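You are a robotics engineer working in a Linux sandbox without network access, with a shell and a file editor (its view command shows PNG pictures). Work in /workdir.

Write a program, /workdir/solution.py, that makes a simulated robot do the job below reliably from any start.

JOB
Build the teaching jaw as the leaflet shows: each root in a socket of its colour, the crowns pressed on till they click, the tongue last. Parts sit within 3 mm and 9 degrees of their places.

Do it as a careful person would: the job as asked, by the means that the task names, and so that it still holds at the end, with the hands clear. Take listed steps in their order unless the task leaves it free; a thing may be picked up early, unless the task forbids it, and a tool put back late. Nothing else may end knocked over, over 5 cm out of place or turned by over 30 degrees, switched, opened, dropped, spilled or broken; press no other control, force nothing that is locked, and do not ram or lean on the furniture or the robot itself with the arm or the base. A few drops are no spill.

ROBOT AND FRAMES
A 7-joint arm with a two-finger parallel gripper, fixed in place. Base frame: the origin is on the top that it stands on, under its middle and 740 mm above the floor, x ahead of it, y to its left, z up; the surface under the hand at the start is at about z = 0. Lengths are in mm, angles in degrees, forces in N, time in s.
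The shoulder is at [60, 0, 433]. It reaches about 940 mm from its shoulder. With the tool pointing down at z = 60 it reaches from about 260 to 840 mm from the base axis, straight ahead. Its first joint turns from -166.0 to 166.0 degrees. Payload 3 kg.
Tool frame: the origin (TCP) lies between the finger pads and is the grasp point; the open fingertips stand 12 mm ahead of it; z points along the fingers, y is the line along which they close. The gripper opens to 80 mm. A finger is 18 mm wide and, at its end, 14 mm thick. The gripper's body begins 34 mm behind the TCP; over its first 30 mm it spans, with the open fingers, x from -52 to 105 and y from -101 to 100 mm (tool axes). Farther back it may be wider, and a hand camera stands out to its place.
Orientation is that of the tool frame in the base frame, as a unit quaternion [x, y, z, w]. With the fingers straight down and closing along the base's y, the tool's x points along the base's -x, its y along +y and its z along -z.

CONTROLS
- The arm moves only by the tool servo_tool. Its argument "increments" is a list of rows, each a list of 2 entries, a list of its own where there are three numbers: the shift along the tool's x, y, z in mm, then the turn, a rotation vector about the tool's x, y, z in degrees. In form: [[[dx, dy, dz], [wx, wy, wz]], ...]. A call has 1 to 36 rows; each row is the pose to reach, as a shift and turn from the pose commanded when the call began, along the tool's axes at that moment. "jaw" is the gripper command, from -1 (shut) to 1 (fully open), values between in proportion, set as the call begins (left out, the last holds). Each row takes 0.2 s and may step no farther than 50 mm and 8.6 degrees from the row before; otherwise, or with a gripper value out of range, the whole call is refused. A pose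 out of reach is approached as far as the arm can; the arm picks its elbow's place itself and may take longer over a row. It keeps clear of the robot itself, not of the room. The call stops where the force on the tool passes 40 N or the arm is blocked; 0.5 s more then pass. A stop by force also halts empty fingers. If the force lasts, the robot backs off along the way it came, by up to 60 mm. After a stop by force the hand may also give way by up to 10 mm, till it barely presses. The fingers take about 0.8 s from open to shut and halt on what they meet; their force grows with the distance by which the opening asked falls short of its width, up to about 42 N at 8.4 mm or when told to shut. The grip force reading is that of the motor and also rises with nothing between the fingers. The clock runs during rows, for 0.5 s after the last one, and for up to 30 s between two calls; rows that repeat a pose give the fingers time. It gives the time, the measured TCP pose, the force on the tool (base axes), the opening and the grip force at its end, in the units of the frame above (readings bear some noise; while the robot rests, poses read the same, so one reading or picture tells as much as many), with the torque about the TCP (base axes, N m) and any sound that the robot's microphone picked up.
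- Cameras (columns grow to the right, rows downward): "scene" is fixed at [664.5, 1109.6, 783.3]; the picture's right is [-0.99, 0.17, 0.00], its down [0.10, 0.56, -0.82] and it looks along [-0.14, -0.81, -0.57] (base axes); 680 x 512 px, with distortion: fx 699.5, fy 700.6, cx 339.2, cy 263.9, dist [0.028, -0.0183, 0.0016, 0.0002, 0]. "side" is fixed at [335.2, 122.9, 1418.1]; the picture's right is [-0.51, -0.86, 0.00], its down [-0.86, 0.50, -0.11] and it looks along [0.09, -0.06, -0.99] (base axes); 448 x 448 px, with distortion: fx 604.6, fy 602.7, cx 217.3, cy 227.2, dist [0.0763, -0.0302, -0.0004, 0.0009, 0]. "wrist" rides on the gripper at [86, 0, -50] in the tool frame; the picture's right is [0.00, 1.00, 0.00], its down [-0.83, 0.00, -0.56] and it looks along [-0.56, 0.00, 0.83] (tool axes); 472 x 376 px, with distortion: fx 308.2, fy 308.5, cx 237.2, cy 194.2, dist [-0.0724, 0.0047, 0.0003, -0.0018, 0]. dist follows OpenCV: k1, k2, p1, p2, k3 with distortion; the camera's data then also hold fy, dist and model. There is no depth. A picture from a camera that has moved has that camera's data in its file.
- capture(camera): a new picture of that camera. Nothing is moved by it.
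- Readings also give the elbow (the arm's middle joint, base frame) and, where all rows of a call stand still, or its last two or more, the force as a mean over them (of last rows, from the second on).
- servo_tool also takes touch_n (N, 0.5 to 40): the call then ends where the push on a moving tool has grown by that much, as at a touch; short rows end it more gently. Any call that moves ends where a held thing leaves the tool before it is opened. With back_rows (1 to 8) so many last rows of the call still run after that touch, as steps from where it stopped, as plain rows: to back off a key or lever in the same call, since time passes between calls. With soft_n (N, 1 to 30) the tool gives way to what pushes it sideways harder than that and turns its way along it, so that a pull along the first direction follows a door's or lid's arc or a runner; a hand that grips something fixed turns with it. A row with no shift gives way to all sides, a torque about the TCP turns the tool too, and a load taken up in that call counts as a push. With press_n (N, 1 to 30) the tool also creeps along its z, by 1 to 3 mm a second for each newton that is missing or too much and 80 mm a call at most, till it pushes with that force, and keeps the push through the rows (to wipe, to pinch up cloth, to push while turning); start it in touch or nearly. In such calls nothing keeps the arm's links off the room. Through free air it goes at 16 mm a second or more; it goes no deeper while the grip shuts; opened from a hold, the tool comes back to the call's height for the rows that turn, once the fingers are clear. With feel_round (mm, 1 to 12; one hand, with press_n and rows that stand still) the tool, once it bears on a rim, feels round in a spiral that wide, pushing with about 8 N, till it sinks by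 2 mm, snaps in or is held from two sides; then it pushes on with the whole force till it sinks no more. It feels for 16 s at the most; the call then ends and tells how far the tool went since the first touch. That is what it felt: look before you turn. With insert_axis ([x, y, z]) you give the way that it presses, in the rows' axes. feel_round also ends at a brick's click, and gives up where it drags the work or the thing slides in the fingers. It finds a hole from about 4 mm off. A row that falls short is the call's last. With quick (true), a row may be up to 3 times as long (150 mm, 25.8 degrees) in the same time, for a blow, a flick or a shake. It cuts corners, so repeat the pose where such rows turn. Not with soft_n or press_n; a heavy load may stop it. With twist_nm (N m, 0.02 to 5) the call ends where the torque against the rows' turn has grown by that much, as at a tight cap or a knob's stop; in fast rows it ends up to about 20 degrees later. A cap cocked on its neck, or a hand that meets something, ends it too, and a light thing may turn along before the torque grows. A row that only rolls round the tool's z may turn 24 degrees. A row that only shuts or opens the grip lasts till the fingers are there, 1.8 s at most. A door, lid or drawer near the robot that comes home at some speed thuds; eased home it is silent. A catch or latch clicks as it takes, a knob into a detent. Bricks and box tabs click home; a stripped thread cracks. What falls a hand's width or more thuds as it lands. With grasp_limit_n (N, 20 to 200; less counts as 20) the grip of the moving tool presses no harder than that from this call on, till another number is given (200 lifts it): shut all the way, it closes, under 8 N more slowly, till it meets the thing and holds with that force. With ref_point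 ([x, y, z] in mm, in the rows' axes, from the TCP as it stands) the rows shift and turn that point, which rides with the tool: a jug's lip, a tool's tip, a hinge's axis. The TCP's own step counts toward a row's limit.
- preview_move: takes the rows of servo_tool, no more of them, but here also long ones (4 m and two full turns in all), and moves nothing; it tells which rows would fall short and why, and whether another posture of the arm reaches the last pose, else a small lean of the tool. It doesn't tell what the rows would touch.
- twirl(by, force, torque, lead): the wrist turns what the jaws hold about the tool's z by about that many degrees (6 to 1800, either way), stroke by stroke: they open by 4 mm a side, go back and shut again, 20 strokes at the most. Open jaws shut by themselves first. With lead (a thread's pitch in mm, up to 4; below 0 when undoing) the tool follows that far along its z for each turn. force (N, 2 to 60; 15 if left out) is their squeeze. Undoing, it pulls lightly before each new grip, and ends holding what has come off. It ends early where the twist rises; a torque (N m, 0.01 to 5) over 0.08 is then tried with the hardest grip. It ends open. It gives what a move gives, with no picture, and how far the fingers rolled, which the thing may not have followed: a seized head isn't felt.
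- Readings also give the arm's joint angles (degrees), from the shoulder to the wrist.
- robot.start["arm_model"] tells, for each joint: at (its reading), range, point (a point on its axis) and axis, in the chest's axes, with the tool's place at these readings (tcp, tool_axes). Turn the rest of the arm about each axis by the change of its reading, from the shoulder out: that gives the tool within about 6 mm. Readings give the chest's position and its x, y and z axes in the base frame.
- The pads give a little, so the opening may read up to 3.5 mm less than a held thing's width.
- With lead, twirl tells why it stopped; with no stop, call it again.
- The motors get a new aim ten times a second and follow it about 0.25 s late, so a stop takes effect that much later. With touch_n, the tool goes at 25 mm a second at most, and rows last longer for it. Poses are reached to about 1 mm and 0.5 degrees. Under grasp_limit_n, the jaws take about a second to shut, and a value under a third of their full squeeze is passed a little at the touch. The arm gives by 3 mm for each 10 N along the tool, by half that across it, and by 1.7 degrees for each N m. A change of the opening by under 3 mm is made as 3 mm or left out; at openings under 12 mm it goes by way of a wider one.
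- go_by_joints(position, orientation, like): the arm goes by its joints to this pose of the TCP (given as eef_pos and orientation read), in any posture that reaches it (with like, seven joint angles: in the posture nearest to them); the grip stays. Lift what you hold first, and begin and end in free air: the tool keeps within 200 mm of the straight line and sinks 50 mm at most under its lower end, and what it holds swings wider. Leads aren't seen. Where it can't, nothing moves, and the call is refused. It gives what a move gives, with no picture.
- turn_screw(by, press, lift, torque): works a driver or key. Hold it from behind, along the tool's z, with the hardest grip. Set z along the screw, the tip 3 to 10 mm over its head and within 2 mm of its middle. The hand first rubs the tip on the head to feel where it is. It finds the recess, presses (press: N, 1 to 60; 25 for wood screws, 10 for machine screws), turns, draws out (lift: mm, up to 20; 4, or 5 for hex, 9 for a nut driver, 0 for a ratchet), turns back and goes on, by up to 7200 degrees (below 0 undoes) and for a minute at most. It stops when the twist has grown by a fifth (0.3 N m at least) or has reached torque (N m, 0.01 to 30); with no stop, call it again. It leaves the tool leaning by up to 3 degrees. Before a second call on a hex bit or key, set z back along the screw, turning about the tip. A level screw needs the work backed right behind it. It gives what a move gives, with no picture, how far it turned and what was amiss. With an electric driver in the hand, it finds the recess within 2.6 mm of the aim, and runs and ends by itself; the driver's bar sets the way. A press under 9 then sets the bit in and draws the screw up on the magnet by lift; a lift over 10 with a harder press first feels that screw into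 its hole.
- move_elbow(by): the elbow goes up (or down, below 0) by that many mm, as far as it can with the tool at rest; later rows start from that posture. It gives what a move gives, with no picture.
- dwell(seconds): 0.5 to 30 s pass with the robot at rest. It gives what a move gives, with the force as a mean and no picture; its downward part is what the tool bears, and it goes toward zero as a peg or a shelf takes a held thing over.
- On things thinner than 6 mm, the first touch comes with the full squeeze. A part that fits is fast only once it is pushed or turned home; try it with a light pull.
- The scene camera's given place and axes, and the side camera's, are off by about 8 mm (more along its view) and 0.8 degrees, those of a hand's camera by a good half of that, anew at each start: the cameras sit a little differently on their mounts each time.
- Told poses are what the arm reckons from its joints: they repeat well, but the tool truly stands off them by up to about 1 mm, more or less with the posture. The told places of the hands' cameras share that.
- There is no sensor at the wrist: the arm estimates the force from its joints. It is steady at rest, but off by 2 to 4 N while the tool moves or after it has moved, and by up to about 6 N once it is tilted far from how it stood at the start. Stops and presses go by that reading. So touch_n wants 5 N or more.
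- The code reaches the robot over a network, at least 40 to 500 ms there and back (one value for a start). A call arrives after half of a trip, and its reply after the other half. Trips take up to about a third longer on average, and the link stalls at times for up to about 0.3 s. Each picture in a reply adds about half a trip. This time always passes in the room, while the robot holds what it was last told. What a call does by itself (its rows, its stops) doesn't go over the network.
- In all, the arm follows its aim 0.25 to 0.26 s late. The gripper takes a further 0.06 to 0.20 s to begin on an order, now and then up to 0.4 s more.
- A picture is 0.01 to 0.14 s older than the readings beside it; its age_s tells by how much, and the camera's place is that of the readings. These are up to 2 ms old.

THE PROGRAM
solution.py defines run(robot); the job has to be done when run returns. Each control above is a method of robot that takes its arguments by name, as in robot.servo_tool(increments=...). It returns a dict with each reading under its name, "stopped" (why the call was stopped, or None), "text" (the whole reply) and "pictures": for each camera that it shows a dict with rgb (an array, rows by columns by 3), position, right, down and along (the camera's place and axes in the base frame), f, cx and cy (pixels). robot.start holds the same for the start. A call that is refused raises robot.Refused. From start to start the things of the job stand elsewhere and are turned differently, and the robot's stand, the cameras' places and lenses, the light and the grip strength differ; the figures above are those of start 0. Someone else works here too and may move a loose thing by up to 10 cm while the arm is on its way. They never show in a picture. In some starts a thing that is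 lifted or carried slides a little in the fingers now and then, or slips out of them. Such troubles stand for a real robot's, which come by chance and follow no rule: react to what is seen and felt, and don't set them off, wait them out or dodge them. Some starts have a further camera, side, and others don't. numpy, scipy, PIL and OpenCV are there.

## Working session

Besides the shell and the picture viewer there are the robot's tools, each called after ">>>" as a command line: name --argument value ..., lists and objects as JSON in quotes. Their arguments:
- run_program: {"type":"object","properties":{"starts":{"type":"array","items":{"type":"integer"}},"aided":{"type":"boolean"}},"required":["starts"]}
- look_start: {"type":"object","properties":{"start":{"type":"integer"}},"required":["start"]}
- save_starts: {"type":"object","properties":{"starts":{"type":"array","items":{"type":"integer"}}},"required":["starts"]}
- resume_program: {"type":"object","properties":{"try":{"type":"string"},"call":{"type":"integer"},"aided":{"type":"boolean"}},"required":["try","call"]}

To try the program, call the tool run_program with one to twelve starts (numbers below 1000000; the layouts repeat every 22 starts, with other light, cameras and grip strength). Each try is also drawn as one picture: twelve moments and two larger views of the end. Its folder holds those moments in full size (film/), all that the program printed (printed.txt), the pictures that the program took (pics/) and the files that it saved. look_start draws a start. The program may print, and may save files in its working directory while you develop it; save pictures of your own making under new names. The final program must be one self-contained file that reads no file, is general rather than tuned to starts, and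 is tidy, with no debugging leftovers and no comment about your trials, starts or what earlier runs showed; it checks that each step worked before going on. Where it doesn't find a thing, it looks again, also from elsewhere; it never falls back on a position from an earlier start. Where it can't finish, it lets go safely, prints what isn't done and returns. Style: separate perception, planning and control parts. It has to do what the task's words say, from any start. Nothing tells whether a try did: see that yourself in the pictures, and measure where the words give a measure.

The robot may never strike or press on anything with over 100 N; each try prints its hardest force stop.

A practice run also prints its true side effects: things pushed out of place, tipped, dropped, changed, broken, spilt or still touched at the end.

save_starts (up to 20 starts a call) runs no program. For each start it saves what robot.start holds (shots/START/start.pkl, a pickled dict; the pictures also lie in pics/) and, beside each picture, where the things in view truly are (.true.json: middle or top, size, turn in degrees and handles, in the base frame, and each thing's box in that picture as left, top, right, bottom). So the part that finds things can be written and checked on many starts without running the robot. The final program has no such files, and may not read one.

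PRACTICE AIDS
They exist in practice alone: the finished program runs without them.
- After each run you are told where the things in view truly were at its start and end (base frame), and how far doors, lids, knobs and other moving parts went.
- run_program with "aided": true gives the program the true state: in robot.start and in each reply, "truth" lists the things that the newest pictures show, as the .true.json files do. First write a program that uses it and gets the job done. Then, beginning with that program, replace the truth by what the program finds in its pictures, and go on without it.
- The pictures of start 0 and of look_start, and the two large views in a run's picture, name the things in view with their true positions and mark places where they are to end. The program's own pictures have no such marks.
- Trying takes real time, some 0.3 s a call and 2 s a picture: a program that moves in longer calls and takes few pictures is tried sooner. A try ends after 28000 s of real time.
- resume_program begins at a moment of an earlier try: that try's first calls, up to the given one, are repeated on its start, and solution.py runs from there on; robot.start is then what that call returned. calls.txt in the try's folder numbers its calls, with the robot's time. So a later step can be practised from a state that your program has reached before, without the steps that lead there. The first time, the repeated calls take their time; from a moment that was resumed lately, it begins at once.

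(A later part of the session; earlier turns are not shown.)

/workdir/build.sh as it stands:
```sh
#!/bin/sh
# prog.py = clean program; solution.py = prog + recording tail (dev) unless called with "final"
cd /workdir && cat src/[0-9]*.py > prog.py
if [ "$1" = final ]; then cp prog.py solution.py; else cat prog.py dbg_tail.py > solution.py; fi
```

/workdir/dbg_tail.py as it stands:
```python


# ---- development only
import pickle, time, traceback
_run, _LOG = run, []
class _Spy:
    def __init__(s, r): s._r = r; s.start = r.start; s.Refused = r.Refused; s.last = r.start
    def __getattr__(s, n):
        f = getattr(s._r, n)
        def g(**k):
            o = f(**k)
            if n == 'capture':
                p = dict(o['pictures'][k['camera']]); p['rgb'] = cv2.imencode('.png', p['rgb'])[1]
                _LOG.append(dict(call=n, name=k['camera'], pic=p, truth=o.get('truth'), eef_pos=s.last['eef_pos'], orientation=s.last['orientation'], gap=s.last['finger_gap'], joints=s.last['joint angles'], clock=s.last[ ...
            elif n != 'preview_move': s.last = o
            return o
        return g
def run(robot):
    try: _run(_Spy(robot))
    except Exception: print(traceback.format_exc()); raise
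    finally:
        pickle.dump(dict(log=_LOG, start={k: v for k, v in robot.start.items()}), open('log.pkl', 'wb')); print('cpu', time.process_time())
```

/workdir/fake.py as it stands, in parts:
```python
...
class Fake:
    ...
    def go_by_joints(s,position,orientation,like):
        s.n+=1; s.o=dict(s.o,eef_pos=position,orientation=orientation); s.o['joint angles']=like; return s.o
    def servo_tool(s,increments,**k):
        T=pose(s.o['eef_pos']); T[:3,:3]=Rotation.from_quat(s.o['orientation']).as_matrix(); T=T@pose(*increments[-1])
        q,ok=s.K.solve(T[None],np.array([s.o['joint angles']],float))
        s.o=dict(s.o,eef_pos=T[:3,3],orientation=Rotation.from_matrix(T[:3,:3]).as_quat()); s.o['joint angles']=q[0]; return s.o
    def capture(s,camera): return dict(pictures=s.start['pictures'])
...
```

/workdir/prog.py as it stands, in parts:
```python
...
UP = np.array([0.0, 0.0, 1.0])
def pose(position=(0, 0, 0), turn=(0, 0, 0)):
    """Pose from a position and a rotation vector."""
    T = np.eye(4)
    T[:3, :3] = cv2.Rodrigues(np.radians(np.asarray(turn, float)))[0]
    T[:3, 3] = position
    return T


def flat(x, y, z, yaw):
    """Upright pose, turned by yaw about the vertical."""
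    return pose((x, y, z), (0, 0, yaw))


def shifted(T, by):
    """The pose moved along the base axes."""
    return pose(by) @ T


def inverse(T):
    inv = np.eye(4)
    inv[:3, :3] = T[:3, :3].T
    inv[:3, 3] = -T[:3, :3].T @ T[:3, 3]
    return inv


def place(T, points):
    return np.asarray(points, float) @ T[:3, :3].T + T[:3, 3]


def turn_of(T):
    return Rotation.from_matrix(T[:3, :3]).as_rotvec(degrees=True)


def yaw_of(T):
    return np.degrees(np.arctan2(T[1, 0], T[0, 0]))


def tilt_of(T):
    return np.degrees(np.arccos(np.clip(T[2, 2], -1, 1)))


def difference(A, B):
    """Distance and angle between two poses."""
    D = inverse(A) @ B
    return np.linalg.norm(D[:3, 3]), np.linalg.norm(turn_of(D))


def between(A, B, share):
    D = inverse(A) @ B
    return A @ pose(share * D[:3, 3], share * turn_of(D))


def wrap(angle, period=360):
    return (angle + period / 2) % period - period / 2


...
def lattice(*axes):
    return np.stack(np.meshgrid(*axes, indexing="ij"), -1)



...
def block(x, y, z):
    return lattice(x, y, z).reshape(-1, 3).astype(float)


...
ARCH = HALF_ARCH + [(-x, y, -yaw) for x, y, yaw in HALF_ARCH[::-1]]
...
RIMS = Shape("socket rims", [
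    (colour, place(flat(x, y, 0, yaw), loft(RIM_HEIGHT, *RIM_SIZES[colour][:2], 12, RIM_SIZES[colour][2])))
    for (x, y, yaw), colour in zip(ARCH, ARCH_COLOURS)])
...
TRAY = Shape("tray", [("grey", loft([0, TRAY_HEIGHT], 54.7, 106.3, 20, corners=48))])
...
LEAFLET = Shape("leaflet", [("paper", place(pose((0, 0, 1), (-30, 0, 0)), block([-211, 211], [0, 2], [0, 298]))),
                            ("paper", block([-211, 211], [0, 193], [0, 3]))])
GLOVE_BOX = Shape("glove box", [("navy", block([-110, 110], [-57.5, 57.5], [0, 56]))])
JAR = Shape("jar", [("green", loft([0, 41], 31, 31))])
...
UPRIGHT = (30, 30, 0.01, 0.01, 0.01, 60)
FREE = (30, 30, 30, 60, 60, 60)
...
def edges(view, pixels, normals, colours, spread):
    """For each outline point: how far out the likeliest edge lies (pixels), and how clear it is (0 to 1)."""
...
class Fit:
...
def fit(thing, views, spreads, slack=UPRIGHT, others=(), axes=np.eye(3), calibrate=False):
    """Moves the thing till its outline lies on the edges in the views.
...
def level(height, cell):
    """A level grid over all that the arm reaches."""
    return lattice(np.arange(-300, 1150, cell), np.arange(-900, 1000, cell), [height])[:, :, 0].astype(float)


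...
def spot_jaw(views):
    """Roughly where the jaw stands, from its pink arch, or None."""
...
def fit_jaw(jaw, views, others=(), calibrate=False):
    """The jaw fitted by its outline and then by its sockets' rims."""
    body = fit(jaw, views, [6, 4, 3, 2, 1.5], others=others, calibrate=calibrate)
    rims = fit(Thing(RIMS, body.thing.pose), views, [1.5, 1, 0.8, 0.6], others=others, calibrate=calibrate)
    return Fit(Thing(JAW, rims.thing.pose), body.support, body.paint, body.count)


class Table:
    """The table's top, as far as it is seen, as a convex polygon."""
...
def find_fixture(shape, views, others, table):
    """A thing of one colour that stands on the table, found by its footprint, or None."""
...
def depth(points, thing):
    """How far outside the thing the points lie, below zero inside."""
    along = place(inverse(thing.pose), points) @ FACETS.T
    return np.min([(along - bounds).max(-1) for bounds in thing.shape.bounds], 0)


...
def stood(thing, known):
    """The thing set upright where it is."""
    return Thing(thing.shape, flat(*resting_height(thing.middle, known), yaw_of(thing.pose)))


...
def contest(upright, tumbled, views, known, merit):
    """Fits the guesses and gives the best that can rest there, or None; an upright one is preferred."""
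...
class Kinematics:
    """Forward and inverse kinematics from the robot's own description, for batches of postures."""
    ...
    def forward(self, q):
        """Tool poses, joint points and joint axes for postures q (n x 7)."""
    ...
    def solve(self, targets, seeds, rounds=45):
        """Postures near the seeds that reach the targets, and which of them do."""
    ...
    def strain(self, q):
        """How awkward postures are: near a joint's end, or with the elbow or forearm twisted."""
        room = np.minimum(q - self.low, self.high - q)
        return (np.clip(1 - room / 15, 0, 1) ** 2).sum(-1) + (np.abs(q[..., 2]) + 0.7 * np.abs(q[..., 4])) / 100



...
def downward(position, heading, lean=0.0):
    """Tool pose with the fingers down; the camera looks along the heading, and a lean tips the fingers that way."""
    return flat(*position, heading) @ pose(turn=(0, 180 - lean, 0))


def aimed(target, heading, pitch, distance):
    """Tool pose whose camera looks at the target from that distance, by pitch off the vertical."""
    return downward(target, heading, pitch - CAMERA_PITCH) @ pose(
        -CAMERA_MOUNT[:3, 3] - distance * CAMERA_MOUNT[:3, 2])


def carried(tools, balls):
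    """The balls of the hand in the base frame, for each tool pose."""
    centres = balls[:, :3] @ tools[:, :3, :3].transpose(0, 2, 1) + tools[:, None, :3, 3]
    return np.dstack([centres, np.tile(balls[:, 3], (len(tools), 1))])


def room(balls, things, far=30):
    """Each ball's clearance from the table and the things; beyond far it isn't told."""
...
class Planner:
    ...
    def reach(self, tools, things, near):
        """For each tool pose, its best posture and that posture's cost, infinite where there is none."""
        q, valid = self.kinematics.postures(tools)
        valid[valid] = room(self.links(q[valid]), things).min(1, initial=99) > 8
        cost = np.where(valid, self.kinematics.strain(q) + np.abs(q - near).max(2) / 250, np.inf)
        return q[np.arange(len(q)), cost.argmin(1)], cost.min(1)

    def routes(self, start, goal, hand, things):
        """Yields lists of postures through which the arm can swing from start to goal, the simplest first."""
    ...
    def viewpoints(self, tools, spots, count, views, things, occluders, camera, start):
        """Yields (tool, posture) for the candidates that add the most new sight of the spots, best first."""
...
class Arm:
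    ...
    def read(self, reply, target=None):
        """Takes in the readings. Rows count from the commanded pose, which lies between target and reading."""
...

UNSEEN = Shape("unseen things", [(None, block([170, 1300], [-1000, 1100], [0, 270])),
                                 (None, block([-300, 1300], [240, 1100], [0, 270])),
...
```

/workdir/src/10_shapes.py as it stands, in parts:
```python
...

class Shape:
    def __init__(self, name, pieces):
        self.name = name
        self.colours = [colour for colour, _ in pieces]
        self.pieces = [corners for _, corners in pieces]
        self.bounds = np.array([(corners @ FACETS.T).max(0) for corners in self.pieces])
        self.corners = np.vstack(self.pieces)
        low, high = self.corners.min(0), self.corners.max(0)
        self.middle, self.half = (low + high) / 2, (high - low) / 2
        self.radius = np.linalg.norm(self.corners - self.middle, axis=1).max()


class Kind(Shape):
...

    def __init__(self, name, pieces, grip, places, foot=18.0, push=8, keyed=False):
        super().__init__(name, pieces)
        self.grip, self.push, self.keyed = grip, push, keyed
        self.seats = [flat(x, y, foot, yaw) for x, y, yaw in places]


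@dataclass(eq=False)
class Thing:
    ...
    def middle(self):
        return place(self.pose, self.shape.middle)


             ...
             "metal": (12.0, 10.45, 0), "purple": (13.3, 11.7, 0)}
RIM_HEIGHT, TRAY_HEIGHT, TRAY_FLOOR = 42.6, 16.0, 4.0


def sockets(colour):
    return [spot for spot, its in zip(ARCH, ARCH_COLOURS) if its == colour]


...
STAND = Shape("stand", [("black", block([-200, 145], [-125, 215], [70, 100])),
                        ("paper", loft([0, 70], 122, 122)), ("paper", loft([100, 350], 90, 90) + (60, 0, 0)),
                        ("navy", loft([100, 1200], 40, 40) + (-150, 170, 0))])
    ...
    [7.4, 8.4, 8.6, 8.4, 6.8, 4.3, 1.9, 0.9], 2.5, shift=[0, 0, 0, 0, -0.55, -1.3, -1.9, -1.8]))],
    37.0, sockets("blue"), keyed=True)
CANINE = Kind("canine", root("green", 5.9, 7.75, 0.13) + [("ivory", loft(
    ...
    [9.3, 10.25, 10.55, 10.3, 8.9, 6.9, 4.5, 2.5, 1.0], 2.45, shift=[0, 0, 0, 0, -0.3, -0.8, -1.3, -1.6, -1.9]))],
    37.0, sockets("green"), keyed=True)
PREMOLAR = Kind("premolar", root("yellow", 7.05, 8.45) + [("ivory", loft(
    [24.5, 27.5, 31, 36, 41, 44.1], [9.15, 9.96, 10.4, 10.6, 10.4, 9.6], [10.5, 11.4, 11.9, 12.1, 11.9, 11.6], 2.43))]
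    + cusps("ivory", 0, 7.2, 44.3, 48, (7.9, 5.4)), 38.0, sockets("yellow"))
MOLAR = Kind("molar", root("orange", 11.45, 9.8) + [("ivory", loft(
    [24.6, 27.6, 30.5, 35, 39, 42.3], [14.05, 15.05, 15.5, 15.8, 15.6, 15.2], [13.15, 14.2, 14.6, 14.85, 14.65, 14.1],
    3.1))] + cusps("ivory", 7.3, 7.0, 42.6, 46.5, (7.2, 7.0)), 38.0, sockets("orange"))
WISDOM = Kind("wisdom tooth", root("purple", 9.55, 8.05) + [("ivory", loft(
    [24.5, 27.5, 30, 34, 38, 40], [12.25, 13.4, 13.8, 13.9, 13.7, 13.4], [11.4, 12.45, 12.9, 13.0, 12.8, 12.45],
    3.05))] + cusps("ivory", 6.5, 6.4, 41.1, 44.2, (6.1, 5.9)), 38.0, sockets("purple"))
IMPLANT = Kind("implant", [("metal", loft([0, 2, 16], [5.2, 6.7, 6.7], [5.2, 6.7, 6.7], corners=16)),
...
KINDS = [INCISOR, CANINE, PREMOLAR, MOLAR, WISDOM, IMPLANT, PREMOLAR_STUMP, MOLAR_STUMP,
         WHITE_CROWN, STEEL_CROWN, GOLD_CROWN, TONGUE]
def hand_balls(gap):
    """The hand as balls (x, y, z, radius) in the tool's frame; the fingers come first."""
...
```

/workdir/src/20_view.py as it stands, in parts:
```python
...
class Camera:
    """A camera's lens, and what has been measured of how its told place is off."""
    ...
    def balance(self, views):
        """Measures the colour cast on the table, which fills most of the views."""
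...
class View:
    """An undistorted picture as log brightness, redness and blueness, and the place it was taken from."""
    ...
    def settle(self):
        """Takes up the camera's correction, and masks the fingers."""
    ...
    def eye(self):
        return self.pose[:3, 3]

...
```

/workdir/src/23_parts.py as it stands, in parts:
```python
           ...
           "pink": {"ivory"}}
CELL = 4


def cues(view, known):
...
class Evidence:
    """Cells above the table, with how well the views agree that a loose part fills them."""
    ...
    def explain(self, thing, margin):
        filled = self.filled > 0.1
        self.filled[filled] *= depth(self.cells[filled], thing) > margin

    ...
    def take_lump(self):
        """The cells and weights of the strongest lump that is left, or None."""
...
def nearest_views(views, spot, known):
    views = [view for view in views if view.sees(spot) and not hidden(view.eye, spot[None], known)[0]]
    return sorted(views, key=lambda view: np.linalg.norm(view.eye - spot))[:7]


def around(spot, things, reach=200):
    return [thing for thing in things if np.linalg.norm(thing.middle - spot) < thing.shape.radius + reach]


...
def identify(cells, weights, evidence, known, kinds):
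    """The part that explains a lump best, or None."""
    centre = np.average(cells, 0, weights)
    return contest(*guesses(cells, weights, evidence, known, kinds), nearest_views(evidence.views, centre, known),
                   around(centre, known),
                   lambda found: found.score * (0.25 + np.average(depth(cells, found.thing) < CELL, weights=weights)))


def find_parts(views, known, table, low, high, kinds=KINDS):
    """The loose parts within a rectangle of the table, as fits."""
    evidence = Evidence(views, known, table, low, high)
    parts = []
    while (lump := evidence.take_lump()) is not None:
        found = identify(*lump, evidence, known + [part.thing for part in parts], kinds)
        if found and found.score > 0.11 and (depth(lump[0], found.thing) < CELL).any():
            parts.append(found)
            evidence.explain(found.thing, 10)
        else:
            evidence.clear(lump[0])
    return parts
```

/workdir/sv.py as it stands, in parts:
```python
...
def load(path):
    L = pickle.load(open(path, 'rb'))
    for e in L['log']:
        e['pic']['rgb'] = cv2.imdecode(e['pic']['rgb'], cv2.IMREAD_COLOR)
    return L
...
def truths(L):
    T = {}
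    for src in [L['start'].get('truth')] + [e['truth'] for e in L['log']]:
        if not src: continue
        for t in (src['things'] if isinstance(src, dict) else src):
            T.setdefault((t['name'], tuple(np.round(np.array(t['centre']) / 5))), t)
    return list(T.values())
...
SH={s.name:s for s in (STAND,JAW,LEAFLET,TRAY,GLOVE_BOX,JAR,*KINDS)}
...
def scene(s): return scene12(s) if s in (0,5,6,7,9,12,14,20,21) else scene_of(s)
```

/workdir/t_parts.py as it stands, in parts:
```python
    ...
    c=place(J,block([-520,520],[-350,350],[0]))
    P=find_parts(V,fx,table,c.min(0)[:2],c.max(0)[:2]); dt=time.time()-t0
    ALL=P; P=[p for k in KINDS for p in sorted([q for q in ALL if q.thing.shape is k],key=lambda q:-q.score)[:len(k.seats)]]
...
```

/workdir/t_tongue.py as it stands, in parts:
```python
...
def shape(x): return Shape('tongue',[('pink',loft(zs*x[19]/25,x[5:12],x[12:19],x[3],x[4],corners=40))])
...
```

```bash
cd /workdir
python - <<'E'
p='src/10_shapes.py'; s=open(p).read()
s=s.replace('37.0, sockets("blue")','38.0, sockets("blue")').replace('37.0, sockets("green")','38.0, sockets("green")')
s=s.replace('38.0, sockets("yellow")','39.0, sockets("yellow")').replace('38.0, sockets("orange")','39.0, sockets("orange")').replace('38.0, sockets("purple")','39.0, sockets("purple")')
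s=s.replace('''        self.seats = [flat(x, y, foot, yaw) for x, y, yaw in places]
''','''        self.seats = [flat(x, y, foot, yaw) for x, y, yaw in places]
        self.rooted = foot == ROOT_FOOT
''').replace('foot=18.0, push=8,','foot=ROOT_FOOT, push=0,').replace('''

class Shape:''','''ROOT_FOOT, RIM_HEIGHT, TRAY_HEIGHT, TRAY_FLOOR = 18.0, 42.6, 16.0, 4.0


class Shape:''',1).replace('RIM_HEIGHT, TRAY_HEIGHT, TRAY_FLOOR = 42.6, 16.0, 4.0\n','')
s=s.replace("float))\nROOT_FOOT","float))\nROOT_FOOT")
open(p,'w').write(s)
E
sed -n 1,16p src/10_shapes.py
cat > src/32_grasp.py <<'E'


# ======================================================================================
# Planning: grasps, and transfers of a part to its seat or to a spot for a better grasp
# ======================================================================================

CARRY_HEIGHT = 88
GRIP_PLAY = 9
LEANS = (0, 10, 20, 30, 38, 45, 55, 70, 90, 110, 135, 155, 180)


@dataclass(eq=False)
class Grasp:
    """The tool's pose in the part's frame, and the width between the pads."""
    pose: np.ndarray
    width: float
    lean: float
    askew: float
    cost: float

    @functools.cached_property
    def hand(self):
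        return hand_balls(self.width + GRIP_PLAY)


@dataclass(eq=False)
class Site:
    """Where a grasp takes or leaves a part, and how the arm hovers straight above."""
    grasp: Grasp
    rest: np.ndarray
    cost: float = 0.0
    seat: int = None
    hover: np.ndarray = None
    posture: np.ndarray = None

    @property
    def tool(self):
        return self.rest @ self.grasp.pose


@functools.cache
def skin(kind):
    """Points on a kind's surface."""
    points = lattice(*[np.arange(-half - 1, half + 1.5, kind.radius / 35) for half in kind.half]) + kind.middle
    solid = np.zeros(points.shape[:3], bool)
    for piece in kind.pieces:
        inside = ((points >= piece.min(0)) & (points <= piece.max(0))).all(-1)
        for side in ConvexHull(piece).equations:
            inside[inside] = points[inside] @ side[:3] + side[3] < 0
        solid |= inside
    return np.vstack([points[solid & ~ndimage.binary_erosion(solid)], kind.corners])


@functools.cache
def grasp_of(kind, heading, lean, drop, back):
    """The grasp aimed at the kind's axis, or None where the pads would meet it on a slope or with their edges."""
    tool = downward((0, 0, kind.grip - drop), heading, lean) @ pose((0, 0, -back))
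    x, y, z = place(inverse(tool), skin(kind)).T
    whole, inner = (y[(np.abs(x) < 9 - edge) & (np.abs(z) < 12 - edge)] for edge in (0, 2.5))
    if len(inner) < 20 or np.ptp(whole) - np.ptp(inner) > 0.9 or np.ptp(whole) > 80 - GRIP_PLAY:
        return None
    tool = tool @ pose((0, (whole.max() + whole.min()) / 2, 0))
    askew = abs(wrap(heading, 90))
    cost = abs(lean) / 30 + askew / 15 + (askew > 0) + abs(drop) / 10 + back / 10 + np.ptp(whole) - np.ptp(inner)
    grasp = Grasp(tool, np.ptp(whole), abs(lean), askew, cost)
    balls = place(tool, grasp.hand[:, :3])
    return grasp if (depth(balls, Thing(kind, np.eye(4))) > grasp.hand[:, 3] + 1).all() else None


def grasps(part, askew):
    """The grasps that come at the part from above, square to its sides or askew by that angle."""
    found = []
    for heading, lean in itertools.product(range(0, 360, 15), {sign * lean for lean in LEANS for sign in (1, -1)}):
        if abs(wrap(heading, 90)) == askew and (part.pose @ downward((0, 0, 0), heading, lean))[2, 2] < -0.55:
            found += [grasp_of(part.shape, heading, lean, drop, back)
                      for drop in (0, 4, 8, -3) for back in (0, 4, 8, 12)]
    return sorted(filter(None, found), key=lambda grasp: grasp.cost)


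def lowered(kind, T, height=0.0):
    """The pose moved up or down till the part's lowest corner is at that height."""
    return shifted(T, (height - place(T, kind.corners)[:, 2].min()) * UP)


class Transfers:
    """Plans how to move one part: a pair of sites with the same grasp."""

    def __init__(self, planner, scene, part, start):
        self.planner, self.scene, self.part, self.kind, self.start = planner, scene, part, part.shape, start
        self.things = [thing for thing in scene.things if thing is not part]

    def feasible(self, sites, limit):
        """The cheapest of the sites that leave the hand room and that the arm reaches, down there and above."""
        for rises in ([0], [6, 14, 25, 40, 60, 85]):
            if not sites:
                return []
            balls = np.array([carried(pose(rise * UP) @ site.tool[None], site.grasp.hand)[0]
                              for site in sites for rise in rises]).reshape(len(sites), len(rises), -1, 4)
            gaps = room(balls, self.things, 12).min(1)
            spare = np.minimum(gaps[:, :FINGER_BALLS].min(1) - 0.3, gaps[:, FINGER_BALLS:].min(1) / 2.5 - 1)
            for site, margin in zip(sites, spare):
                site.cost += 0.5 / (0.4 + margin) if margin > 0 else np.inf
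            sites = sorted((site for site in sites if site.cost < np.inf), key=lambda site: site.cost)[:25 * limit]
        chosen = []
        for first in range(0, len(sites), 60):
            chosen += self.reachable(sites[first:first + 60])
            if len(chosen) >= limit:
                break
        return sorted(chosen, key=lambda site: site.cost)[:limit]

    def reachable(self, sites):
        for site in sites:
            balls = carried(site.tool[None], site.grasp.hand)[0]
            lowest = min((balls[:, 2] - balls[:, 3]).min(), place(site.rest, self.kind.corners)[:, 2].min())
            site.hover = shifted(site.tool, max(30, CARRY_HEIGHT - lowest) * UP)
        low, costs = self.planner.reach(np.array([site.tool for site in sites]), self.things, self.start)
        high, valid = self.planner.kinematics.solve(np.array([site.hover for site in sites]), low)
        for site, cost, posture in zip(sites, np.where(valid, costs, np.inf), high):
            site.cost, site.posture = site.cost + cost + self.planner.kinematics.strain(posture), posture
        return [site for site in sites if site.cost < np.inf]

    def best(self, sources, targets):
        """The cheapest pair of a source and a feasible target with its grasp, or None."""
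        by_grasp = {site.grasp: site for site in sources}
        for site in targets:
            site.cost += by_grasp[site.grasp].cost
        targets = self.feasible(targets, 10)
        return (by_grasp[targets[0].grasp], targets[0]) if targets else None

    @functools.cache
    def sources(self, askew):
        return self.feasible([Site(grasp, self.part.pose, grasp.cost) for grasp in grasps(self.part, askew)], 120)

    def seat_sites(self, grasp):
        """A root may be let go a little above its socket's floor; what is pressed on needs a straight grasp."""
        if not self.kind.rooted and (grasp.lean > 10 or grasp.askew):
            return []
        return [Site(grasp, self.scene.seat(self.kind, seat) @ flat(0, 0, rise, yaw), rise / 4, seat)
                for seat in self.scene.open_seats(self.kind) for yaw in ((0,) if self.kind.keyed else (0, 180))
                for rise in ((0, 6, 12) if self.kind.rooted else (0,))]

    def to_seat(self):
        for askew in (0, 15, 30, 45) if self.kind.rooted else (0,):
            sources = self.sources(askew)
            if found := self.best(sources, [site for source in sources for site in self.seat_sites(source.grasp)]):
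                return found
        return None

    def free_spots(self):
        """Spots on the table, well within reach and clear of all things, the nearest first."""
        spots = level(0, 25).reshape(-1, 3)
        radius = np.linalg.norm(spots - self.planner.kinematics.shoulder * (1, 1, 0), axis=1)
        spots = spots[(radius > 340) & (radius < 660) & (self.scene.table.margin(spots) > 80)]
        clear = np.min([depth(spots + 8 * UP, thing) for thing in self.things], 0) - self.kind.radius
        away = np.linalg.norm(spots - self.part.middle, axis=1)
        rating = np.where((clear > 15) & (away > 50), clear.clip(max=80) - away / 8, -np.inf)
        chosen = []
        while len(chosen) < 4 and rating.max() > -np.inf:
            chosen.append(spots[rating.argmax()])
            rating[np.linalg.norm(spots - chosen[-1], axis=1) < 70] = -np.inf
        return chosen

    def to_table(self, attitudes):
        """A transfer to a free spot, in one of the attitudes that the function gives for a grasp, with its cost."""
        spots = self.free_spots()
        for askew in (0, 15, 30, 45):
            sources = self.sources(askew)[:40]
            targets = [Site(source.grasp, lowered(self.kind, flat(*spot, yaw) @ attitude), cost + rank / 4)
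                       for source in sources for attitude, cost in attitudes(source.grasp)
                       if (attitude @ source.grasp.pose)[2, 2] < -0.55
                       for rank, spot in enumerate(spots) for yaw in range(0, 360, 60)]
            if found := self.best(sources, targets):
                return found
        return None

    def upright(self):
        """Stands the part up; a broad one may be let go at a tilt, and rights itself."""
        return self.to_table(lambda grasp: [(pose(turn=tilt * grasp.pose[:3, 1]), abs(tilt) / 8)
                                            for tilt in ((0,) if self.kind.rooted else (0, 15, -15, 30, -30))])

    def aside(self):
        """Lays the part on a broad or narrow side, in the open."""
        sides = [pose(turn=(0, 90, 0)) @ flat(0, 0, 0, roll) @ pose(-self.kind.middle) for roll in range(0, 360, 90)]
        return self.to_table(lambda grasp: [(side, abs((side @ grasp.pose)[2, 1]) * 3) for side in sides])

    def plan(self):
        return self.to_seat() or self.upright() or (self.aside() if tilt_of(self.part.pose) > 10 else None)
E
python - <<'E'
p='/workdir/src/10_shapes.py'; s=open(p).read()
s+='''

FINGER_BALLS = int((hand_balls(0)[:, 2] > -30).sum())
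'''
open(p,'w').write(s)
E
cat > src/24_scene.py <<'E'


# ======================================================================================
# Perception: what is known of the table
# ======================================================================================

class Scene:
    def __init__(self):
        self.stand = Thing(STAND, np.eye(4))
        self.jaw = self.table = None
        self.fixtures = []
        self.sightings = []
        self.filled = set()

    def seat(self, kind, number):
        return self.jaw.pose @ kind.seats[number]

    def open_seats(self, kind):
        return [number for number in range(len(kind.seats)) if (kind, number) not in self.filled]

    def loose(self, kind):
        """The surest sightings of a kind, as many as it has parts still to be fitted."""
        own = sorted((found for found in self.sightings if found.thing.shape is kind), key=lambda found: -found.score)
        return [found.thing for found in own[:len(self.open_seats(kind))]]

    @property
    def seated(self):
        return [Thing(kind, self.seat(kind, number)) for kind, number in self.filled]

    @property
    def standing(self):
        return [self.stand, *filter(None, [self.jaw]), *self.fixtures, *self.seated]

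    @property
    def things(self):
        return self.standing + [part for kind in KINDS for part in self.loose(kind)]
E
cat > t_plan.py <<'E'
from sv import *
K={'model '+k.name:k for k in KINDS}
def world(s):
    L,V,fx=scene(s); S=Scene(); S.jaw=fx[1]; S.fixtures=fx[2:]; S.table=Table(V)
    P=[Fit(Thing(SH[n],T),a,b,400) for n,T,a,b in pickle.load(open(f'v/parts{s}.pkl','rb'))]
    for t in truths(L):
        if t['name'] in K and t['tilt']<3:
            k=K[t['name']]; c=np.array(t['centre'],float); z=4 if c[2]-k.middle[2]>2.2 else 0
            P=[p for p in P if np.linalg.norm(p.thing.middle-c)>15]+[Fit(Thing(k,flat(c[0],c[1],z,t['yaw'])),1,1,400)]
    S.sightings=P
    return L,S
def tell(m):
    a,b=m; g=a.grasp; z=g.pose[:3,2]
    return f'lean{g.lean} askew{g.askew} w{g.width:.1f} tcp{g.pose[:3,3].round()} tools {180-tilt_of(a.tool):.0f}->{180-tilt_of(b.tool):.0f} cost{b.cost:.1f} '+(f'seat{b.seat} z{b.rest[2,3]:.0f}' if b.seat is not None else f'TABLE {b.rest[:3,3].round()} tilt{tilt_of(b.rest):.0f}')
if __name__=='__main__':
  for s in map(int,sys.argv[1:]):
    L,S=world(s); pl=Planner(Kinematics(L['start'])); q=pl.kinematics.home; t0=time.time(); n=0
    for kind in KINDS:
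        for _ in range(12):
            parts=sorted(S.loose(kind),key=lambda p:-tilt_of(p.pose))
            if not parts: break
            for p in parts:
                t1=time.time(); m=Transfers(pl,S,p,q).plan()
                if m: break
            if not m: print(s,' NO PLAN',kind.name,[p.middle.round() for p in parts],[round(tilt_of(p.pose)) for p in parts]); S.sightings=[f for f in S.sightings if f.thing is not p]; continue
            a,b=m; n+=1
            if b.seat is None or a.grasp.lean>0 or a.grasp.askew or b.cost>4 or '-v' in sys.argv[0]: print(s,' ',kind.name,p.middle.round(),f'tilt{tilt_of(p.pose):.0f}',tell(m),f'{time.time()-t1:.1f}s')
            S.sightings=[f for f in S.sightings if f.thing is not p]; q=b.posture
            if b.seat is None: S.sightings.append(Fit(Thing(kind,b.rest if tilt_of(b.rest)>40 else stood(Thing(kind,b.rest),[]).pose),1,1,400))
            else: S.filled.add((kind,b.seat))
    print(s,'done',len(S.filled),'moves',n,f'{time.time()-t0:.0f}s',flush=True)
E
export OMP_NUM_THREADS=1; ./build.sh; timeout 500 python t_plan.py 0 5
```

```text
# ======================================================================================
# The kit: every thing is a set of convex pieces, each of one colour
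# ======================================================================================

FACETS = unit(np.array([d for d in itertools.product((-1, 0, 1), repeat=3) if any(d)]
                       + [(x, y, 0) for x in (-2, -1, 1, 2) for y in (-2, -1, 1, 2) if abs(x) != abs(y)]
                       + [(0, -3 ** 0.5, 1), (0, 3 ** 0.5, -1)], float))
ROOT_FOOT, RIM_HEIGHT, TRAY_HEIGHT, TRAY_FLOOR = 18.0, 42.6, 16.0, 4.0


class Shape:
    def __init__(self, name, pieces):
        self.name = name
        self.colours = [colour for colour, _ in pieces]
        self.pieces = [corners for _, corners in pieces]
0   incisor [314. -40.  25.] tilt0 lean20 askew0.0 w16.9 tcp[ 0.  0. 41.] tools 20->20 cost3.2 seat0 z18 2.8s
0   incisor [ 249. -204.   25.] tilt0 lean10 askew0.0 w17.1 tcp[ 0.  0. 38.] tools 10->10 cost4.3 seat2 z18 2.2s
0   incisor [ 257. -112.   29.] tilt0 lean30 askew0.0 w17.1 tcp[ 0.  0. 41.] tools 30->30 cost3.2 seat3 z18 1.7s
0   premolar [770. 141.  24.] tilt0 lean10 askew0.0 w24.8 tcp[-0. -0. 39.] tools 10->10 cost3.2 seat2 z18 2.2s
0   premolar stump [234. 135.  19.] tilt0 lean38 askew0.0 w13.8 tcp[ 0.  0. 44.] tools 38->38 cost4.3 seat0 z18 1.3s
0   steel crown [760. 360.  10.] tilt0 lean10 askew0.0 w20.7 tcp[ 0.  0. 18.] tools 10->10 cost1.9 TABLE [600. 375.   0.] tilt0 4.5s
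0   tongue [ 152. -167.   13.] tilt0 lean45 askew0.0 w50.4 tcp[ 0.  0. 15.] tools 45->45 cost4.0 TABLE [ 225. -300.    0.] tilt0 2.4s
0 done 20 moves 22 49s
5  NO PLAN incisor [array([445., -84.,  14.])] [64]
5   implant [849. 164.  19.] tilt0 lean55 askew30.0 w17.6 tcp[-3.  2. 43.] tools 55->55 cost10.5 seat0 z24 2.5s
5   molar stump [811. 389.  19.] tilt0 lean30 askew0.0 w17.2 tcp[ 2. -0. 47.] tools 30->30 cost3.8 seat0 z18 1.8s
5   white crown [814. 274.   9.] tilt0 lean10 askew0.0 w29.5 tcp[ 0.  0. 18.] tools 10->10 cost2.8 seat0 z45 1.3s
5   tongue [ 200. -133.   13.] tilt0 lean45 askew0.0 w50.4 tcp[ 0.  0. 15.] tools 45->45 cost3.6 TABLE [ 225. -300.    0.] tilt0 1.4s
5 done 19 moves 20 46s
```

```bash
cd /workdir && python - <<'E'
p='src/32_grasp.py'; s=open(p).read()
a=s.index('    def plan(self):')
s=s[:a]+'''    def plan(self):
        """Straight to the seat, unless that is much more awkward than standing the part up in the open first."""
        direct = self.to_seat()
        if direct and direct[1].cost < 6:
            return direct
        staged = self.upright()
        if staged and not (direct and direct[1].cost < staged[1].cost + self.kind.radius / self.kind.half[0] + 2):
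            return staged
        return direct or (self.aside() if tilt_of(self.part.pose) > 10 else None)
'''
open(p,'w').write(s)

p='src/23_parts.py'; s=open(p).read()
a=s.index('def find_parts(')
s=s[:a]+'''def confirm(part, views, known):
    """The part fitted anew about where it was, however it may be turned, or None."""
    turns = [pose(turn=(0, 0, yaw)) for yaw in range(0, 360 if part.shape.keyed else 180, 30)]
    upright = [Thing(part.shape, stood(part, known).pose @ turn) for turn in turns]
    tumbled = [Thing(part.shape, part.pose @ turn) for turn in (turns if tilt_of(part.pose) > 1 else turns[:1])]
    return contest(upright, tumbled, views, around(part.middle, known), lambda found: found.score)


def find_parts(views, known, table, low, high, kinds, expected=()):
    """The loose parts within a rectangle of the table, as fits. Expected ones that fit less clearly get rivals."""
    again = [confirm(part, views, known + [other for other in expected if other is not part]) for part in expected]
    parts = [found for found in again if found and found.score > CLEAR]
    evidence = Evidence(views, known, table, low, high)
    for found in parts:
        evidence.explain(found.thing, 10)
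    while (lump := evidence.take_lump()) is not None:
        found = identify(*lump, evidence, known + [part.thing for part in parts], kinds)
        if found and found.score > FAINT and (depth(lump[0], found.thing) < CELL).any():
            parts.append(found)
            evidence.explain(found.thing, 10)
        else:
            evidence.clear(lump[0])
    kept = []
    for found in sorted({*parts, *filter(None, again)}, key=lambda found: -found.score):
        if found.score > FAINT and all(depth(found.thing.middle, other.thing) > 3 for other in kept):
            kept.append(found)
    return kept
'''
s=s.replace('CELL = 4\n','CELL = 4\nFAINT, CLEAR = 0.08, 0.3\n')
open(p,'w').write(s)
p='t_parts.py'; s=open(p).read(); s=s.replace("c.max(0)[:2])","c.max(0)[:2],KINDS)"); open(p,'w').write(s)

p='src/24_scene.py'; s=open(p).read()
s+='''
    @property
    def wanted(self):
        return [kind for kind in KINDS if self.open_seats(kind)]

    def forget(self, part):
        self.sightings = [found for found in self.sightings if found.thing is not part]

    def take_stock(self, views):
        """Finds the fixtures and the loose parts in views of the whole table."""
        self.table, self.fixtures = Table(views), []
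        for shape in (LEAFLET, TRAY, TRAY, GLOVE_BOX, JAR):
            self.fixtures += filter(None, [find_fixture(shape, views, self.standing, self.table)])
        corners = place(self.jaw.pose, block([-560, 560], [-400, 400], [0]))[:, :2]
        self.sightings = find_parts(views, self.standing, self.table, corners.min(0), corners.max(0), self.wanted)

    def update(self, views, centre, reach):
        """Takes in close views of a square of the table; tells whether the jaw and trays stand as they did."""
        for thing in around(centre, [self.jaw] + [thing for thing in self.fixtures if thing.shape is TRAY], reach):
            again = fit(thing, views, [2, 1.5, 1], others=[other for other in self.things if other is not thing])
            if again.count > 60 and (again.support < 0.2 or difference(again.thing.pose, thing.pose)[0] > 5):
                return False

        def in_sight(part):
            return (np.abs(part.middle - centre)[:2].max() < reach
                    and len(nearest_views(views, part.middle, self.standing)) > 1)

        expected = [found.thing for found in self.sightings if in_sight(found.thing)]
        self.sightings = [found for found in self.sightings if found.thing not in expected]
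        self.sightings += find_parts(views, self.things, self.table, centre[:2] - reach, centre[:2] + reach,
                                     self.wanted, expected)
        return True
'''
open(p,'w').write(s)
E
cat > src/40_arm.py <<'E'


# ======================================================================================
# Control
# ======================================================================================

SQUEEZE = 36


class Setback(Exception):
    """A step didn't go as planned."""


class Arm:
    def __init__(self, robot):
        self.robot = robot
        self.cameras = {name: Camera(picture) for name, picture in robot.start["pictures"].items()}
        self.read(robot.start)

    def read(self, reply, target=None):
        """Takes in the readings. Rows count from the commanded pose, which lies between target and reading."""
        self.pose = pose(reply["eef_pos"])
        self.pose[:3, :3] = Rotation.from_quat(reply["orientation"]).as_matrix()
        self.joints, self.gap = np.array(reply["joint angles"]), reply["finger_gap"]
        self.stopped, self.heard = reply.get("stopped"), reply.get("heard") or ""
        self.commanded = self.pose
        if target is not None and not self.stopped and np.all(np.less(difference(self.pose, target), (2, 1))):
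            self.commanded = between(self.pose, target, 0.6)

    def swing(self, target, posture):
        self.read(self.robot.go_by_joints(position=target[:3, 3].tolist(), like=np.asarray(posture).tolist(),
                                          orientation=Rotation.from_matrix(target[:3, :3]).as_quat().tolist()), target)

    def rows(self, target, speed, hold=1):
        distance, angle = difference(self.commanded, target)
        count = int(min(35 - hold, max(distance / (0.2 * speed), angle / 6)) + 1)
        steps = [inverse(self.commanded) @ between(self.commanded, target, min(1, k / count))
                 for k in range(1, count + hold + 1)]
        return [[step[:3, 3].tolist(), turn_of(step).tolist()] for step in steps]

    def reaches(self, target):
        return not self.robot.preview_move(increments=self.rows(target, 100, 0)).get("would fall short")

    def move(self, target, speed=120, hold=1, **options):
        """Goes along a straight line and tells whether it got there."""
        self.read(self.robot.servo_tool(increments=self.rows(target, speed, hold), **options), target)
        return difference(self.pose, target)[0] < 2

    def feel(self, target, force=12):
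        """Goes slowly along a straight line, as far as nothing resists."""
        return self.move(target, 25, touch_n=force)

    def stay(self, rows, **options):
        self.read(self.robot.servo_tool(increments=[[[0, 0, 0], [0, 0, 0]]] * rows, **options), self.commanded)

    def open(self, width):
        self.stay(1, jaw=float(np.clip(width / 40 - 1, -1, 1)))

    def shut(self):
        self.stay(2, jaw=-1, grasp_limit_n=SQUEEZE)

    def press(self, force, rows=6, **options):
        """Pushes straight down with that force."""
        self.stay(rows, press_n=force, insert_axis=(-self.pose[2, :3]).tolist(), **options)

    def look(self, name="wrist"):
        picture = self.robot.capture(camera=name)["pictures"][name]
        return View(self.cameras[name], picture, *((self.pose, self.gap) if name == "wrist" else ()))
E
cat > src/50_job.py <<'E'


# ======================================================================================
# The job
# ======================================================================================

# Before the table has been seen, the hand keeps high; after that, above anything that a part could be.
UNSEEN = Thing(Shape("unseen things", [(None, block([170, 1300], [-1000, 1100], [0, 270])),
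                                       (None, block([-300, 1300], [240, 1100], [0, 270])),
                                       (None, block([-300, 1300], [-1000, -150], [0, 270]))]), np.eye(4))
LOW_THINGS = Thing(Shape("low things", [(None, block([-300, 1300], [-1000, 1100], [0, 60]))]), np.eye(4))


class Job:
    def __init__(self, robot):
        self.arm = Arm(robot)
        self.planner = Planner(Kinematics(robot.start))
        self.scene = Scene()
        self.ceiling = UNSEEN
        self.held = None

    # ---- getting about

    @property
    def obstacles(self):
        return self.scene.things + [self.ceiling]

    def hand(self):
        """The hand, and the part that it holds, as balls."""
        balls = hand_balls(self.arm.gap)
        if self.held is None:
            return balls
        corners = place(self.held.pose, self.held.shape.corners[::5])
        return np.vstack([balls, np.c_[corners, np.ones(len(corners))]])

    def rise(self):
        """Lifts the hand straight up till it is clear of all low things."""
        balls = carried(self.arm.pose[None], self.hand())[0]
        lift = CARRY_HEIGHT - (balls[:, 2] - balls[:, 3]).min()
        if lift > 3:
            self.arm.move(shifted(self.arm.commanded, lift * UP), 80)

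    def travel(self, tool, posture):
        arm = self.arm
        for _ in range(3):
            start = arm.joints
            for route in itertools.islice(self.planner.routes(start, posture, self.hand(), self.obstacles), 6):
                try:
                    for stop in route:
                        arm.swing(tool if stop is route[-1] else self.planner.kinematics.forward(stop)[0][0], stop)
                        self.check_hold()
                    if difference(arm.pose, tool)[0] < 5:
                        return True
                    break
                except arm.robot.Refused:
                    if arm.joints is not start:
                        break
            else:
                return False
        return False

    def check_hold(self):
        if self.held is not None and self.arm.gap < self.held.shape.half[:2].min() * 0.8:
            raise Setback(f"the {self.held.shape.name} slipped out of the fingers")

    # ---- looking

    def tour(self, tools, spots, count):
        """Views of the spots from the most telling of these tool poses."""
        stops = list(self.planner.viewpoints(tools, spots, count, [], self.obstacles, self.scene.standing,
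                                             self.arm.cameras["wrist"], self.arm.joints))
        views = []
        while stops:
            tool, posture = stops.pop(np.argmin([np.abs(q - self.arm.joints).max() for _, q in stops]))
            if self.travel(tool, posture):
                views.append(self.arm.look())
        return views

    def overview(self, centre):
        spots = place(centre, block(np.arange(-500, 501, 50), np.arange(-320, 331, 50), [20]))
        spots = spots[(np.linalg.norm(spots[:, :2], axis=1) < 1000) & (depth(spots + 65 * UP, self.scene.stand) > 0)]
        places = place(centre, block(np.arange(-520, 521, 130), np.arange(-390, 391, 130), [305]))
        return self.tour(np.array([downward(at, heading) for at in places for heading in range(0, 360, 45)]), spots, 20)

    def close_views(self, target, spots, distances, count):
        tools = [aimed(target, heading, pitch, distance) for heading in range(0, 360, 30)
                 for pitch in (15, 34, 50) for distance in distances]
        return self.tour(np.array(tools), spots, count)

    def jaw_views(self, count):
        jaw = self.scene.jaw.pose
        return self.close_views(place(jaw, (0, -10, 40)), place(jaw, [(x, y, 75) for x, y, _ in ARCH]), [235], count)

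    def survey(self):
        arm, scene = self.arm, self.scene
        camera = arm.cameras["wrist"]
        if scene.jaw is None:
            wide = arm.look("scene")
            wide.camera.balance([wide])
            scene.jaw = spot_jaw([wide])
            arm.move(shifted(arm.pose, max(0, 310 - arm.pose[2, 3]) * UP))
        views = self.overview(scene.jaw.pose if scene.jaw else flat(470, 100, 0, 90))
        camera.balance(views)
        scene.jaw = spot_jaw(views)
        if scene.jaw is None:
            raise Setback("the jaw isn't to be seen")
        scene.jaw = fit_jaw(scene.jaw, views, calibrate=not scene.filled).thing
        for view in views:
            view.settle()
        scene.find_fixtures(views)
        self.ceiling = LOW_THINGS
        close = self.jaw_views(6)
        scene.jaw = fit_jaw(scene.jaw, views + close, scene.seated, calibrate=not scene.filled).thing
        for view in views + close:
            view.settle()
        scene.find_fixtures(views)
        scene.find_all_parts(views + close)

    def inspect(self, centre, reach, count):
        """Looks closely at a square of the table."""
        target = np.r_[centre[:2], max(20, centre[2])]
        spots = target + block(*[np.linspace(-reach, reach, 5) * 0.6] * 2, [-10, 15])
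        views = self.close_views(target, spots, np.array([1, 1.25]) * max(175, 2 * reach), count)
        if not self.scene.update(views, centre, reach + 30):
            self.survey()
        return views

    def search(self, kind, first=None):
        """Looks for a missing part: where it was lost, on the trays, and then all over the table."""
        scene = self.scene
        tiles = place(scene.jaw.pose, block(np.arange(-480, 481, 160), np.arange(-320, 321, 160), [20]))
        tiles = [tile for tile in tiles if scene.table.margin(tile) > 0 and depth(tile + 65 * UP, scene.stand) > -40]
        trays = [thing.middle for thing in scene.fixtures if thing.shape is TRAY]
        start = scene.jaw.middle if first is None else first
        tiles.sort(key=lambda tile: np.linalg.norm(tile - start))
        for centre in ([] if first is None else [first]) + trays + tiles:
            self.inspect(centre, 110, 4)
            if scene.loose(kind):
                return True
        return False

    # ---- moving a part

    def plan(self, part):
        return Transfers(self.planner, self.scene, part, self.arm.joints).plan()

    def choose(self, kind):
        """Looks closely at a part of this kind, and gives it with those views and a plan to move it."""
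        scene = self.scene
        if not scene.loose(kind) and not self.search(kind):
            raise Setback(f"no {kind.name} is to be seen")
        part = min(scene.loose(kind), key=lambda part: (tilt_of(part.pose) < 10, np.linalg.norm(part.middle - self.arm.pose[:3, 3])))
        views = self.inspect(part.middle, 40, 3)
        near = [other for other in scene.loose(kind) if np.linalg.norm(other.middle - part.middle) < 60]
        if not near:
            self.search(kind, part.middle)
            raise Setback(f"the {kind.name} isn't where it was")
        part = min(near, key=lambda other: np.linalg.norm(other.middle - part.middle))
        plan = self.plan(part)
        if plan is None:
            raise Setback(f"no way to take the {kind.name}")
        return part, views, plan

    def pick(self, part, views, source):
        arm, scene, grasp = self.arm, self.scene, source.grasp
        if not self.travel(source.hover, source.posture):
            raise Setback(f"no way to the {part.shape.name}")
        view = arm.look()
        others = [thing for thing in around(part.middle, scene.things) if thing is not part]
        slack = UPRIGHT if tilt_of(part.pose) < 1 else FREE
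        still = fit(part, [view], [1.5, 1], (1, 1, 1, 1, 1, 2), others)
        again = fit(part, views + [view], [1, 1, 0.8], slack, others)
        print("   hover", f"{still.support:.2f} {still.paint:.2f} {still.count}", np.round(difference(still.thing.pose, part.pose), 1), np.round(difference(again.thing.pose, part.pose), 1), f"{again.support:.2f} {again.paint:.2f}")
        if still.count > 30 and still.support * still.paint < 0.15:
            raise Setback(f"the {part.shape.name} has been moved")
        tool = again.thing.pose @ grasp.pose
        arm.open(grasp.width + GRIP_PLAY)
        arm.move(shifted(tool, (arm.pose[2, 3] - tool[2, 3]) * UP))
        if not arm.feel(tool) and not arm.feel(tool):
            raise Setback(f"the hand met something on the way down to the {part.shape.name}")
        arm.shut()
        print("   grip", arm.gap, round(grasp.width, 1))
        if abs(arm.gap + 1.2 - grasp.width) > 4:
            raise Setback(f"the fingers didn't close on the {part.shape.name}")
        scene.forget(part)
        self.held = Thing(part.shape, inverse(grasp.pose))
        self.rise()
        self.check_hold()

    def measure_hold(self, view):
        """Finds how the part sits in the fingers."""
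        tool = self.arm.pose
        found = fit(Thing(self.held.shape, tool @ self.held.pose), [view], [3, 2, 1, 0.7, 0.5], (1.5, 0.7, 2, 2, 4, 4), axes=tool[:3, :3])
        D = inverse(tool) @ found.thing.pose @ inverse(self.held.pose)
        print("   in hand", f"{found.support:.2f} {found.paint:.2f} {found.count}", D[:3, 3].round(1), turn_of(D).round(1))
        if found.support > 0.3:
            self.held = Thing(self.held.shape, inverse(tool) @ found.thing.pose)

    def sight_jaw(self, view):
        """The jaw as it shows from here, which takes up the small errors of the arm and its camera."""
        scene = self.scene
        others = scene.things + [Thing(self.held.shape, self.arm.pose @ self.held.pose)]
        others.remove(scene.jaw)
        body = fit(scene.jaw, [view], [2, 1.5, 1], (1, 1, 0.01, 0.01, 0.01, 0.5), others)
        rims = fit(Thing(RIMS, scene.jaw.pose), [view], [1.5, 1, 0.7, 0.5], (1, 1, 0.01, 0.01, 0.01, 0.3), others)
        print("   jaw", f"{body.support:.2f} {body.count} rims {rims.support:.2f} {rims.count}", (body.thing.pose - scene.jaw.pose)[:2, 3].round(1), (rims.thing.pose - scene.jaw.pose)[:2, 3].round(1))
        return rims.thing.pose if rims.count > 60 and rims.support > 0.3 else scene.jaw.pose

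    def put(self, target):
        arm, scene, kind = self.arm, self.scene, self.held.shape
        if not self.travel(target.hover, target.posture):
            raise Setback(f"no way to put the {kind.name} down")
        if target.seat is not None:
            low = shifted(target.tool, (76 - target.rest[2, 3]) * UP)
            arm.move(low, 60)
        view = arm.look()
        self.measure_hold(view)
        rest = target.rest
        if target.seat is not None:
            rest = self.sight_jaw(view) @ inverse(scene.jaw.pose) @ rest
        tool = rest @ inverse(self.held.pose)
        arm.move(shifted(tool, (arm.pose[2, 3] - tool[2, 3]) * UP), 60)
        self.check_hold()

        def short():
            return (arm.pose @ self.held.pose)[2, 3] - rest[2, 3]

        arm.feel(shifted(tool, -1.5 * UP))
        print("   down", round(short(), 1), (arm.pose - tool)[:2, 3].round(1), arm.stopped, arm.heard)
        self.check_hold()
        if target.seat is not None and (kind.push or short() > 4):
            if short() > 8:
                arm.press(kind.push or 12, 4, feel_round=4)
                print("   felt", round(short(), 1), (arm.pose - tool)[:2, 3].round(1), arm.stopped, arm.heard)
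            if kind.push and not arm.heard:
                arm.press(kind.push, 8)
                print("   pressed", round(short(), 1), (arm.pose - tool)[:2, 3].round(1), arm.stopped, arm.heard)
            if short() > 8:
                raise Setback(f"the {kind.name} doesn't go in")
            arm.move(shifted(arm.pose, 0.3 * UP), 25)
        arm.open(arm.gap + GRIP_PLAY)
        self.held = None
        if target.seat is None:
            scene.sightings.append(Fit(stood(Thing(kind, rest), []) if tilt_of(rest) < 40 else Thing(kind, rest), 1, 1, 99))
        else:
            scene.filled.add((kind, target.seat))
        self.rise()
        if target.seat is not None:
            view = arm.look()
            seat = Thing(kind, scene.seat(kind, target.seat))
            others = [thing for thing in scene.standing if np.abs(thing.pose - seat.pose).max() > 1e-6]
            found = fit(seat, [view], [2, 1.5, 1], (0.7, 0.7, 3, 2, 2, 2), others)
            D = inverse(seat.pose) @ found.thing.pose
            print("   seated", f"{found.support:.2f} {found.paint:.2f} {found.count}", D[:3, 3].round(1), turn_of(D).round(1))

    def recover(self):
        arm = self.arm
        if self.held is not None and arm.gap > 5:
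            raise RuntimeError("holding")
        self.held = None
        arm.open(arm.gap + GRIP_PLAY)
        self.rise()

    def build(self):
        self.survey()
        for kind in KINDS:
            for _ in range(len(kind.seats) + 4):
                if not self.scene.open_seats(kind):
                    break
                try:
                    part, views, (source, target) = self.choose(kind)
                    print(kind.name, part.middle.round(1), f"yaw {yaw_of(part.pose):.0f} tilt {tilt_of(part.pose):.0f} lean {source.grasp.lean} askew {source.grasp.askew} seat {target.seat} cost {target.cost:.1f}")
                    self.pick(part, views, source)
                    self.put(target)
                except Setback as setback:
                    print("SETBACK", setback)
                    self.recover()


def run(robot):
    Job(robot).build()
E
python - <<'E'
p='/workdir/src/24_scene.py'; s=open(p).read()
s=s.replace('''    def take_stock(self, views):
        """Finds the fixtures and the loose parts in views of the whole table."""
''','''    def find_fixtures(self, views):
''').replace('''self.table)])
        corners =''','''self.table)])

    def find_all_parts(self, views):
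        corners =''')
open(p,'w').write(s)
E
cat > dbg_tail.py <<'E'


# ---- development only
import pickle, time, traceback, builtins
_run, _LOG, _OUT, _STATE = run, [], open('out.txt', 'w', buffering=1), {}
np.set_printoptions(suppress=True, precision=2, linewidth=200)
def print(*a, **k):
    builtins.print(f'[{_STATE.get("calls", 0)} p{len(_LOG)} t{_STATE.get("clock", 0):.0f}]', *a, file=_OUT)
class _Spy:
    def __init__(s, r): s._r = r; s.start = r.start; s.Refused = r.Refused; s.last = r.start; s.f = open('calls2.txt', 'w', buffering=1)
    def __getattr__(s, n):
        f = getattr(s._r, n)
        def g(**k):
            _STATE['calls'] = _STATE.get('calls', 0) + 1
            try: o = f(**k)
            except s.Refused as e:
                s.f.write(f'{_STATE["calls"]} {n} REFUSED {e}\n'); raise
            if n == 'capture':
                p = dict(o['pictures'][k['camera']]); p['rgb'] = cv2.imencode('.png', p['rgb'])[1]
                job = _STATE.get('job'); sc = job.scene
                dump = lambda t: t and (t.shape.name, t.pose)
                _LOG.append(dict(call=n, name=k['camera'], pic=p, truth=o.get('truth'), eef_pos=s.last['eef_pos'], orientation=s.last['orientation'], gap=s.last['finger_gap'], joints=s.last['joint angles'], clock=s.last['clock'],
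                                 number=_STATE['calls'], jaw=dump(sc.jaw), fixtures=[dump(t) for t in sc.fixtures], sightings=[(dump(x.thing), x.support, x.paint, x.count) for x in sc.sightings],
                                 filled=[(a.name, b) for a, b in sc.filled], held=dump(job.held), correction=job.arm.cameras['wrist'].correction, cast=job.arm.cameras['wrist'].cast))
            elif n != 'preview_move':
                s.last = o; _STATE['clock'] = o['clock']
                kk = {a: b for a, b in k.items() if a not in ('increments', 'like', 'orientation', 'position')}
                s.f.write(f'{_STATE["calls"]} {n} {np.round(k["increments"][-1], 1).tolist() if "increments" in k else np.round(k.get("position", 0), 1)} {kk} -> t{o["clock"]} {o["eef_pos"]} F{o["ft_force"]} gap{o["finger_gap"]} gf{o["grasp_force"]} {o["stopped"]} {o.get("heard")} q{o["joint angles"]}\n')
            else: s.f.write(f'{_STATE["calls"]} preview {o.get("would fall short")}\n')
            return o
        return g
_init = Job.__init__
def _job_init(self, robot): _STATE['job'] = self; _init(self, robot)
Job.__init__ = _job_init
def run(robot):
    try: _run(_Spy(robot))
    except Exception: print(traceback.format_exc()); builtins.print(traceback.format_exc()[-300:])
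    finally:
        pickle.dump(dict(log=_LOG, start={k: v for k, v in robot.start.items()}), open('log.pkl', 'wb')); builtins.print('cpu', round(time.process_time()), 'filled', len(_STATE['job'].scene.filled), 'setbacks', open('out.txt').read().count('SETBACK'))
E
./build.sh; python -c "import prog"
```

```text
(no output)
```

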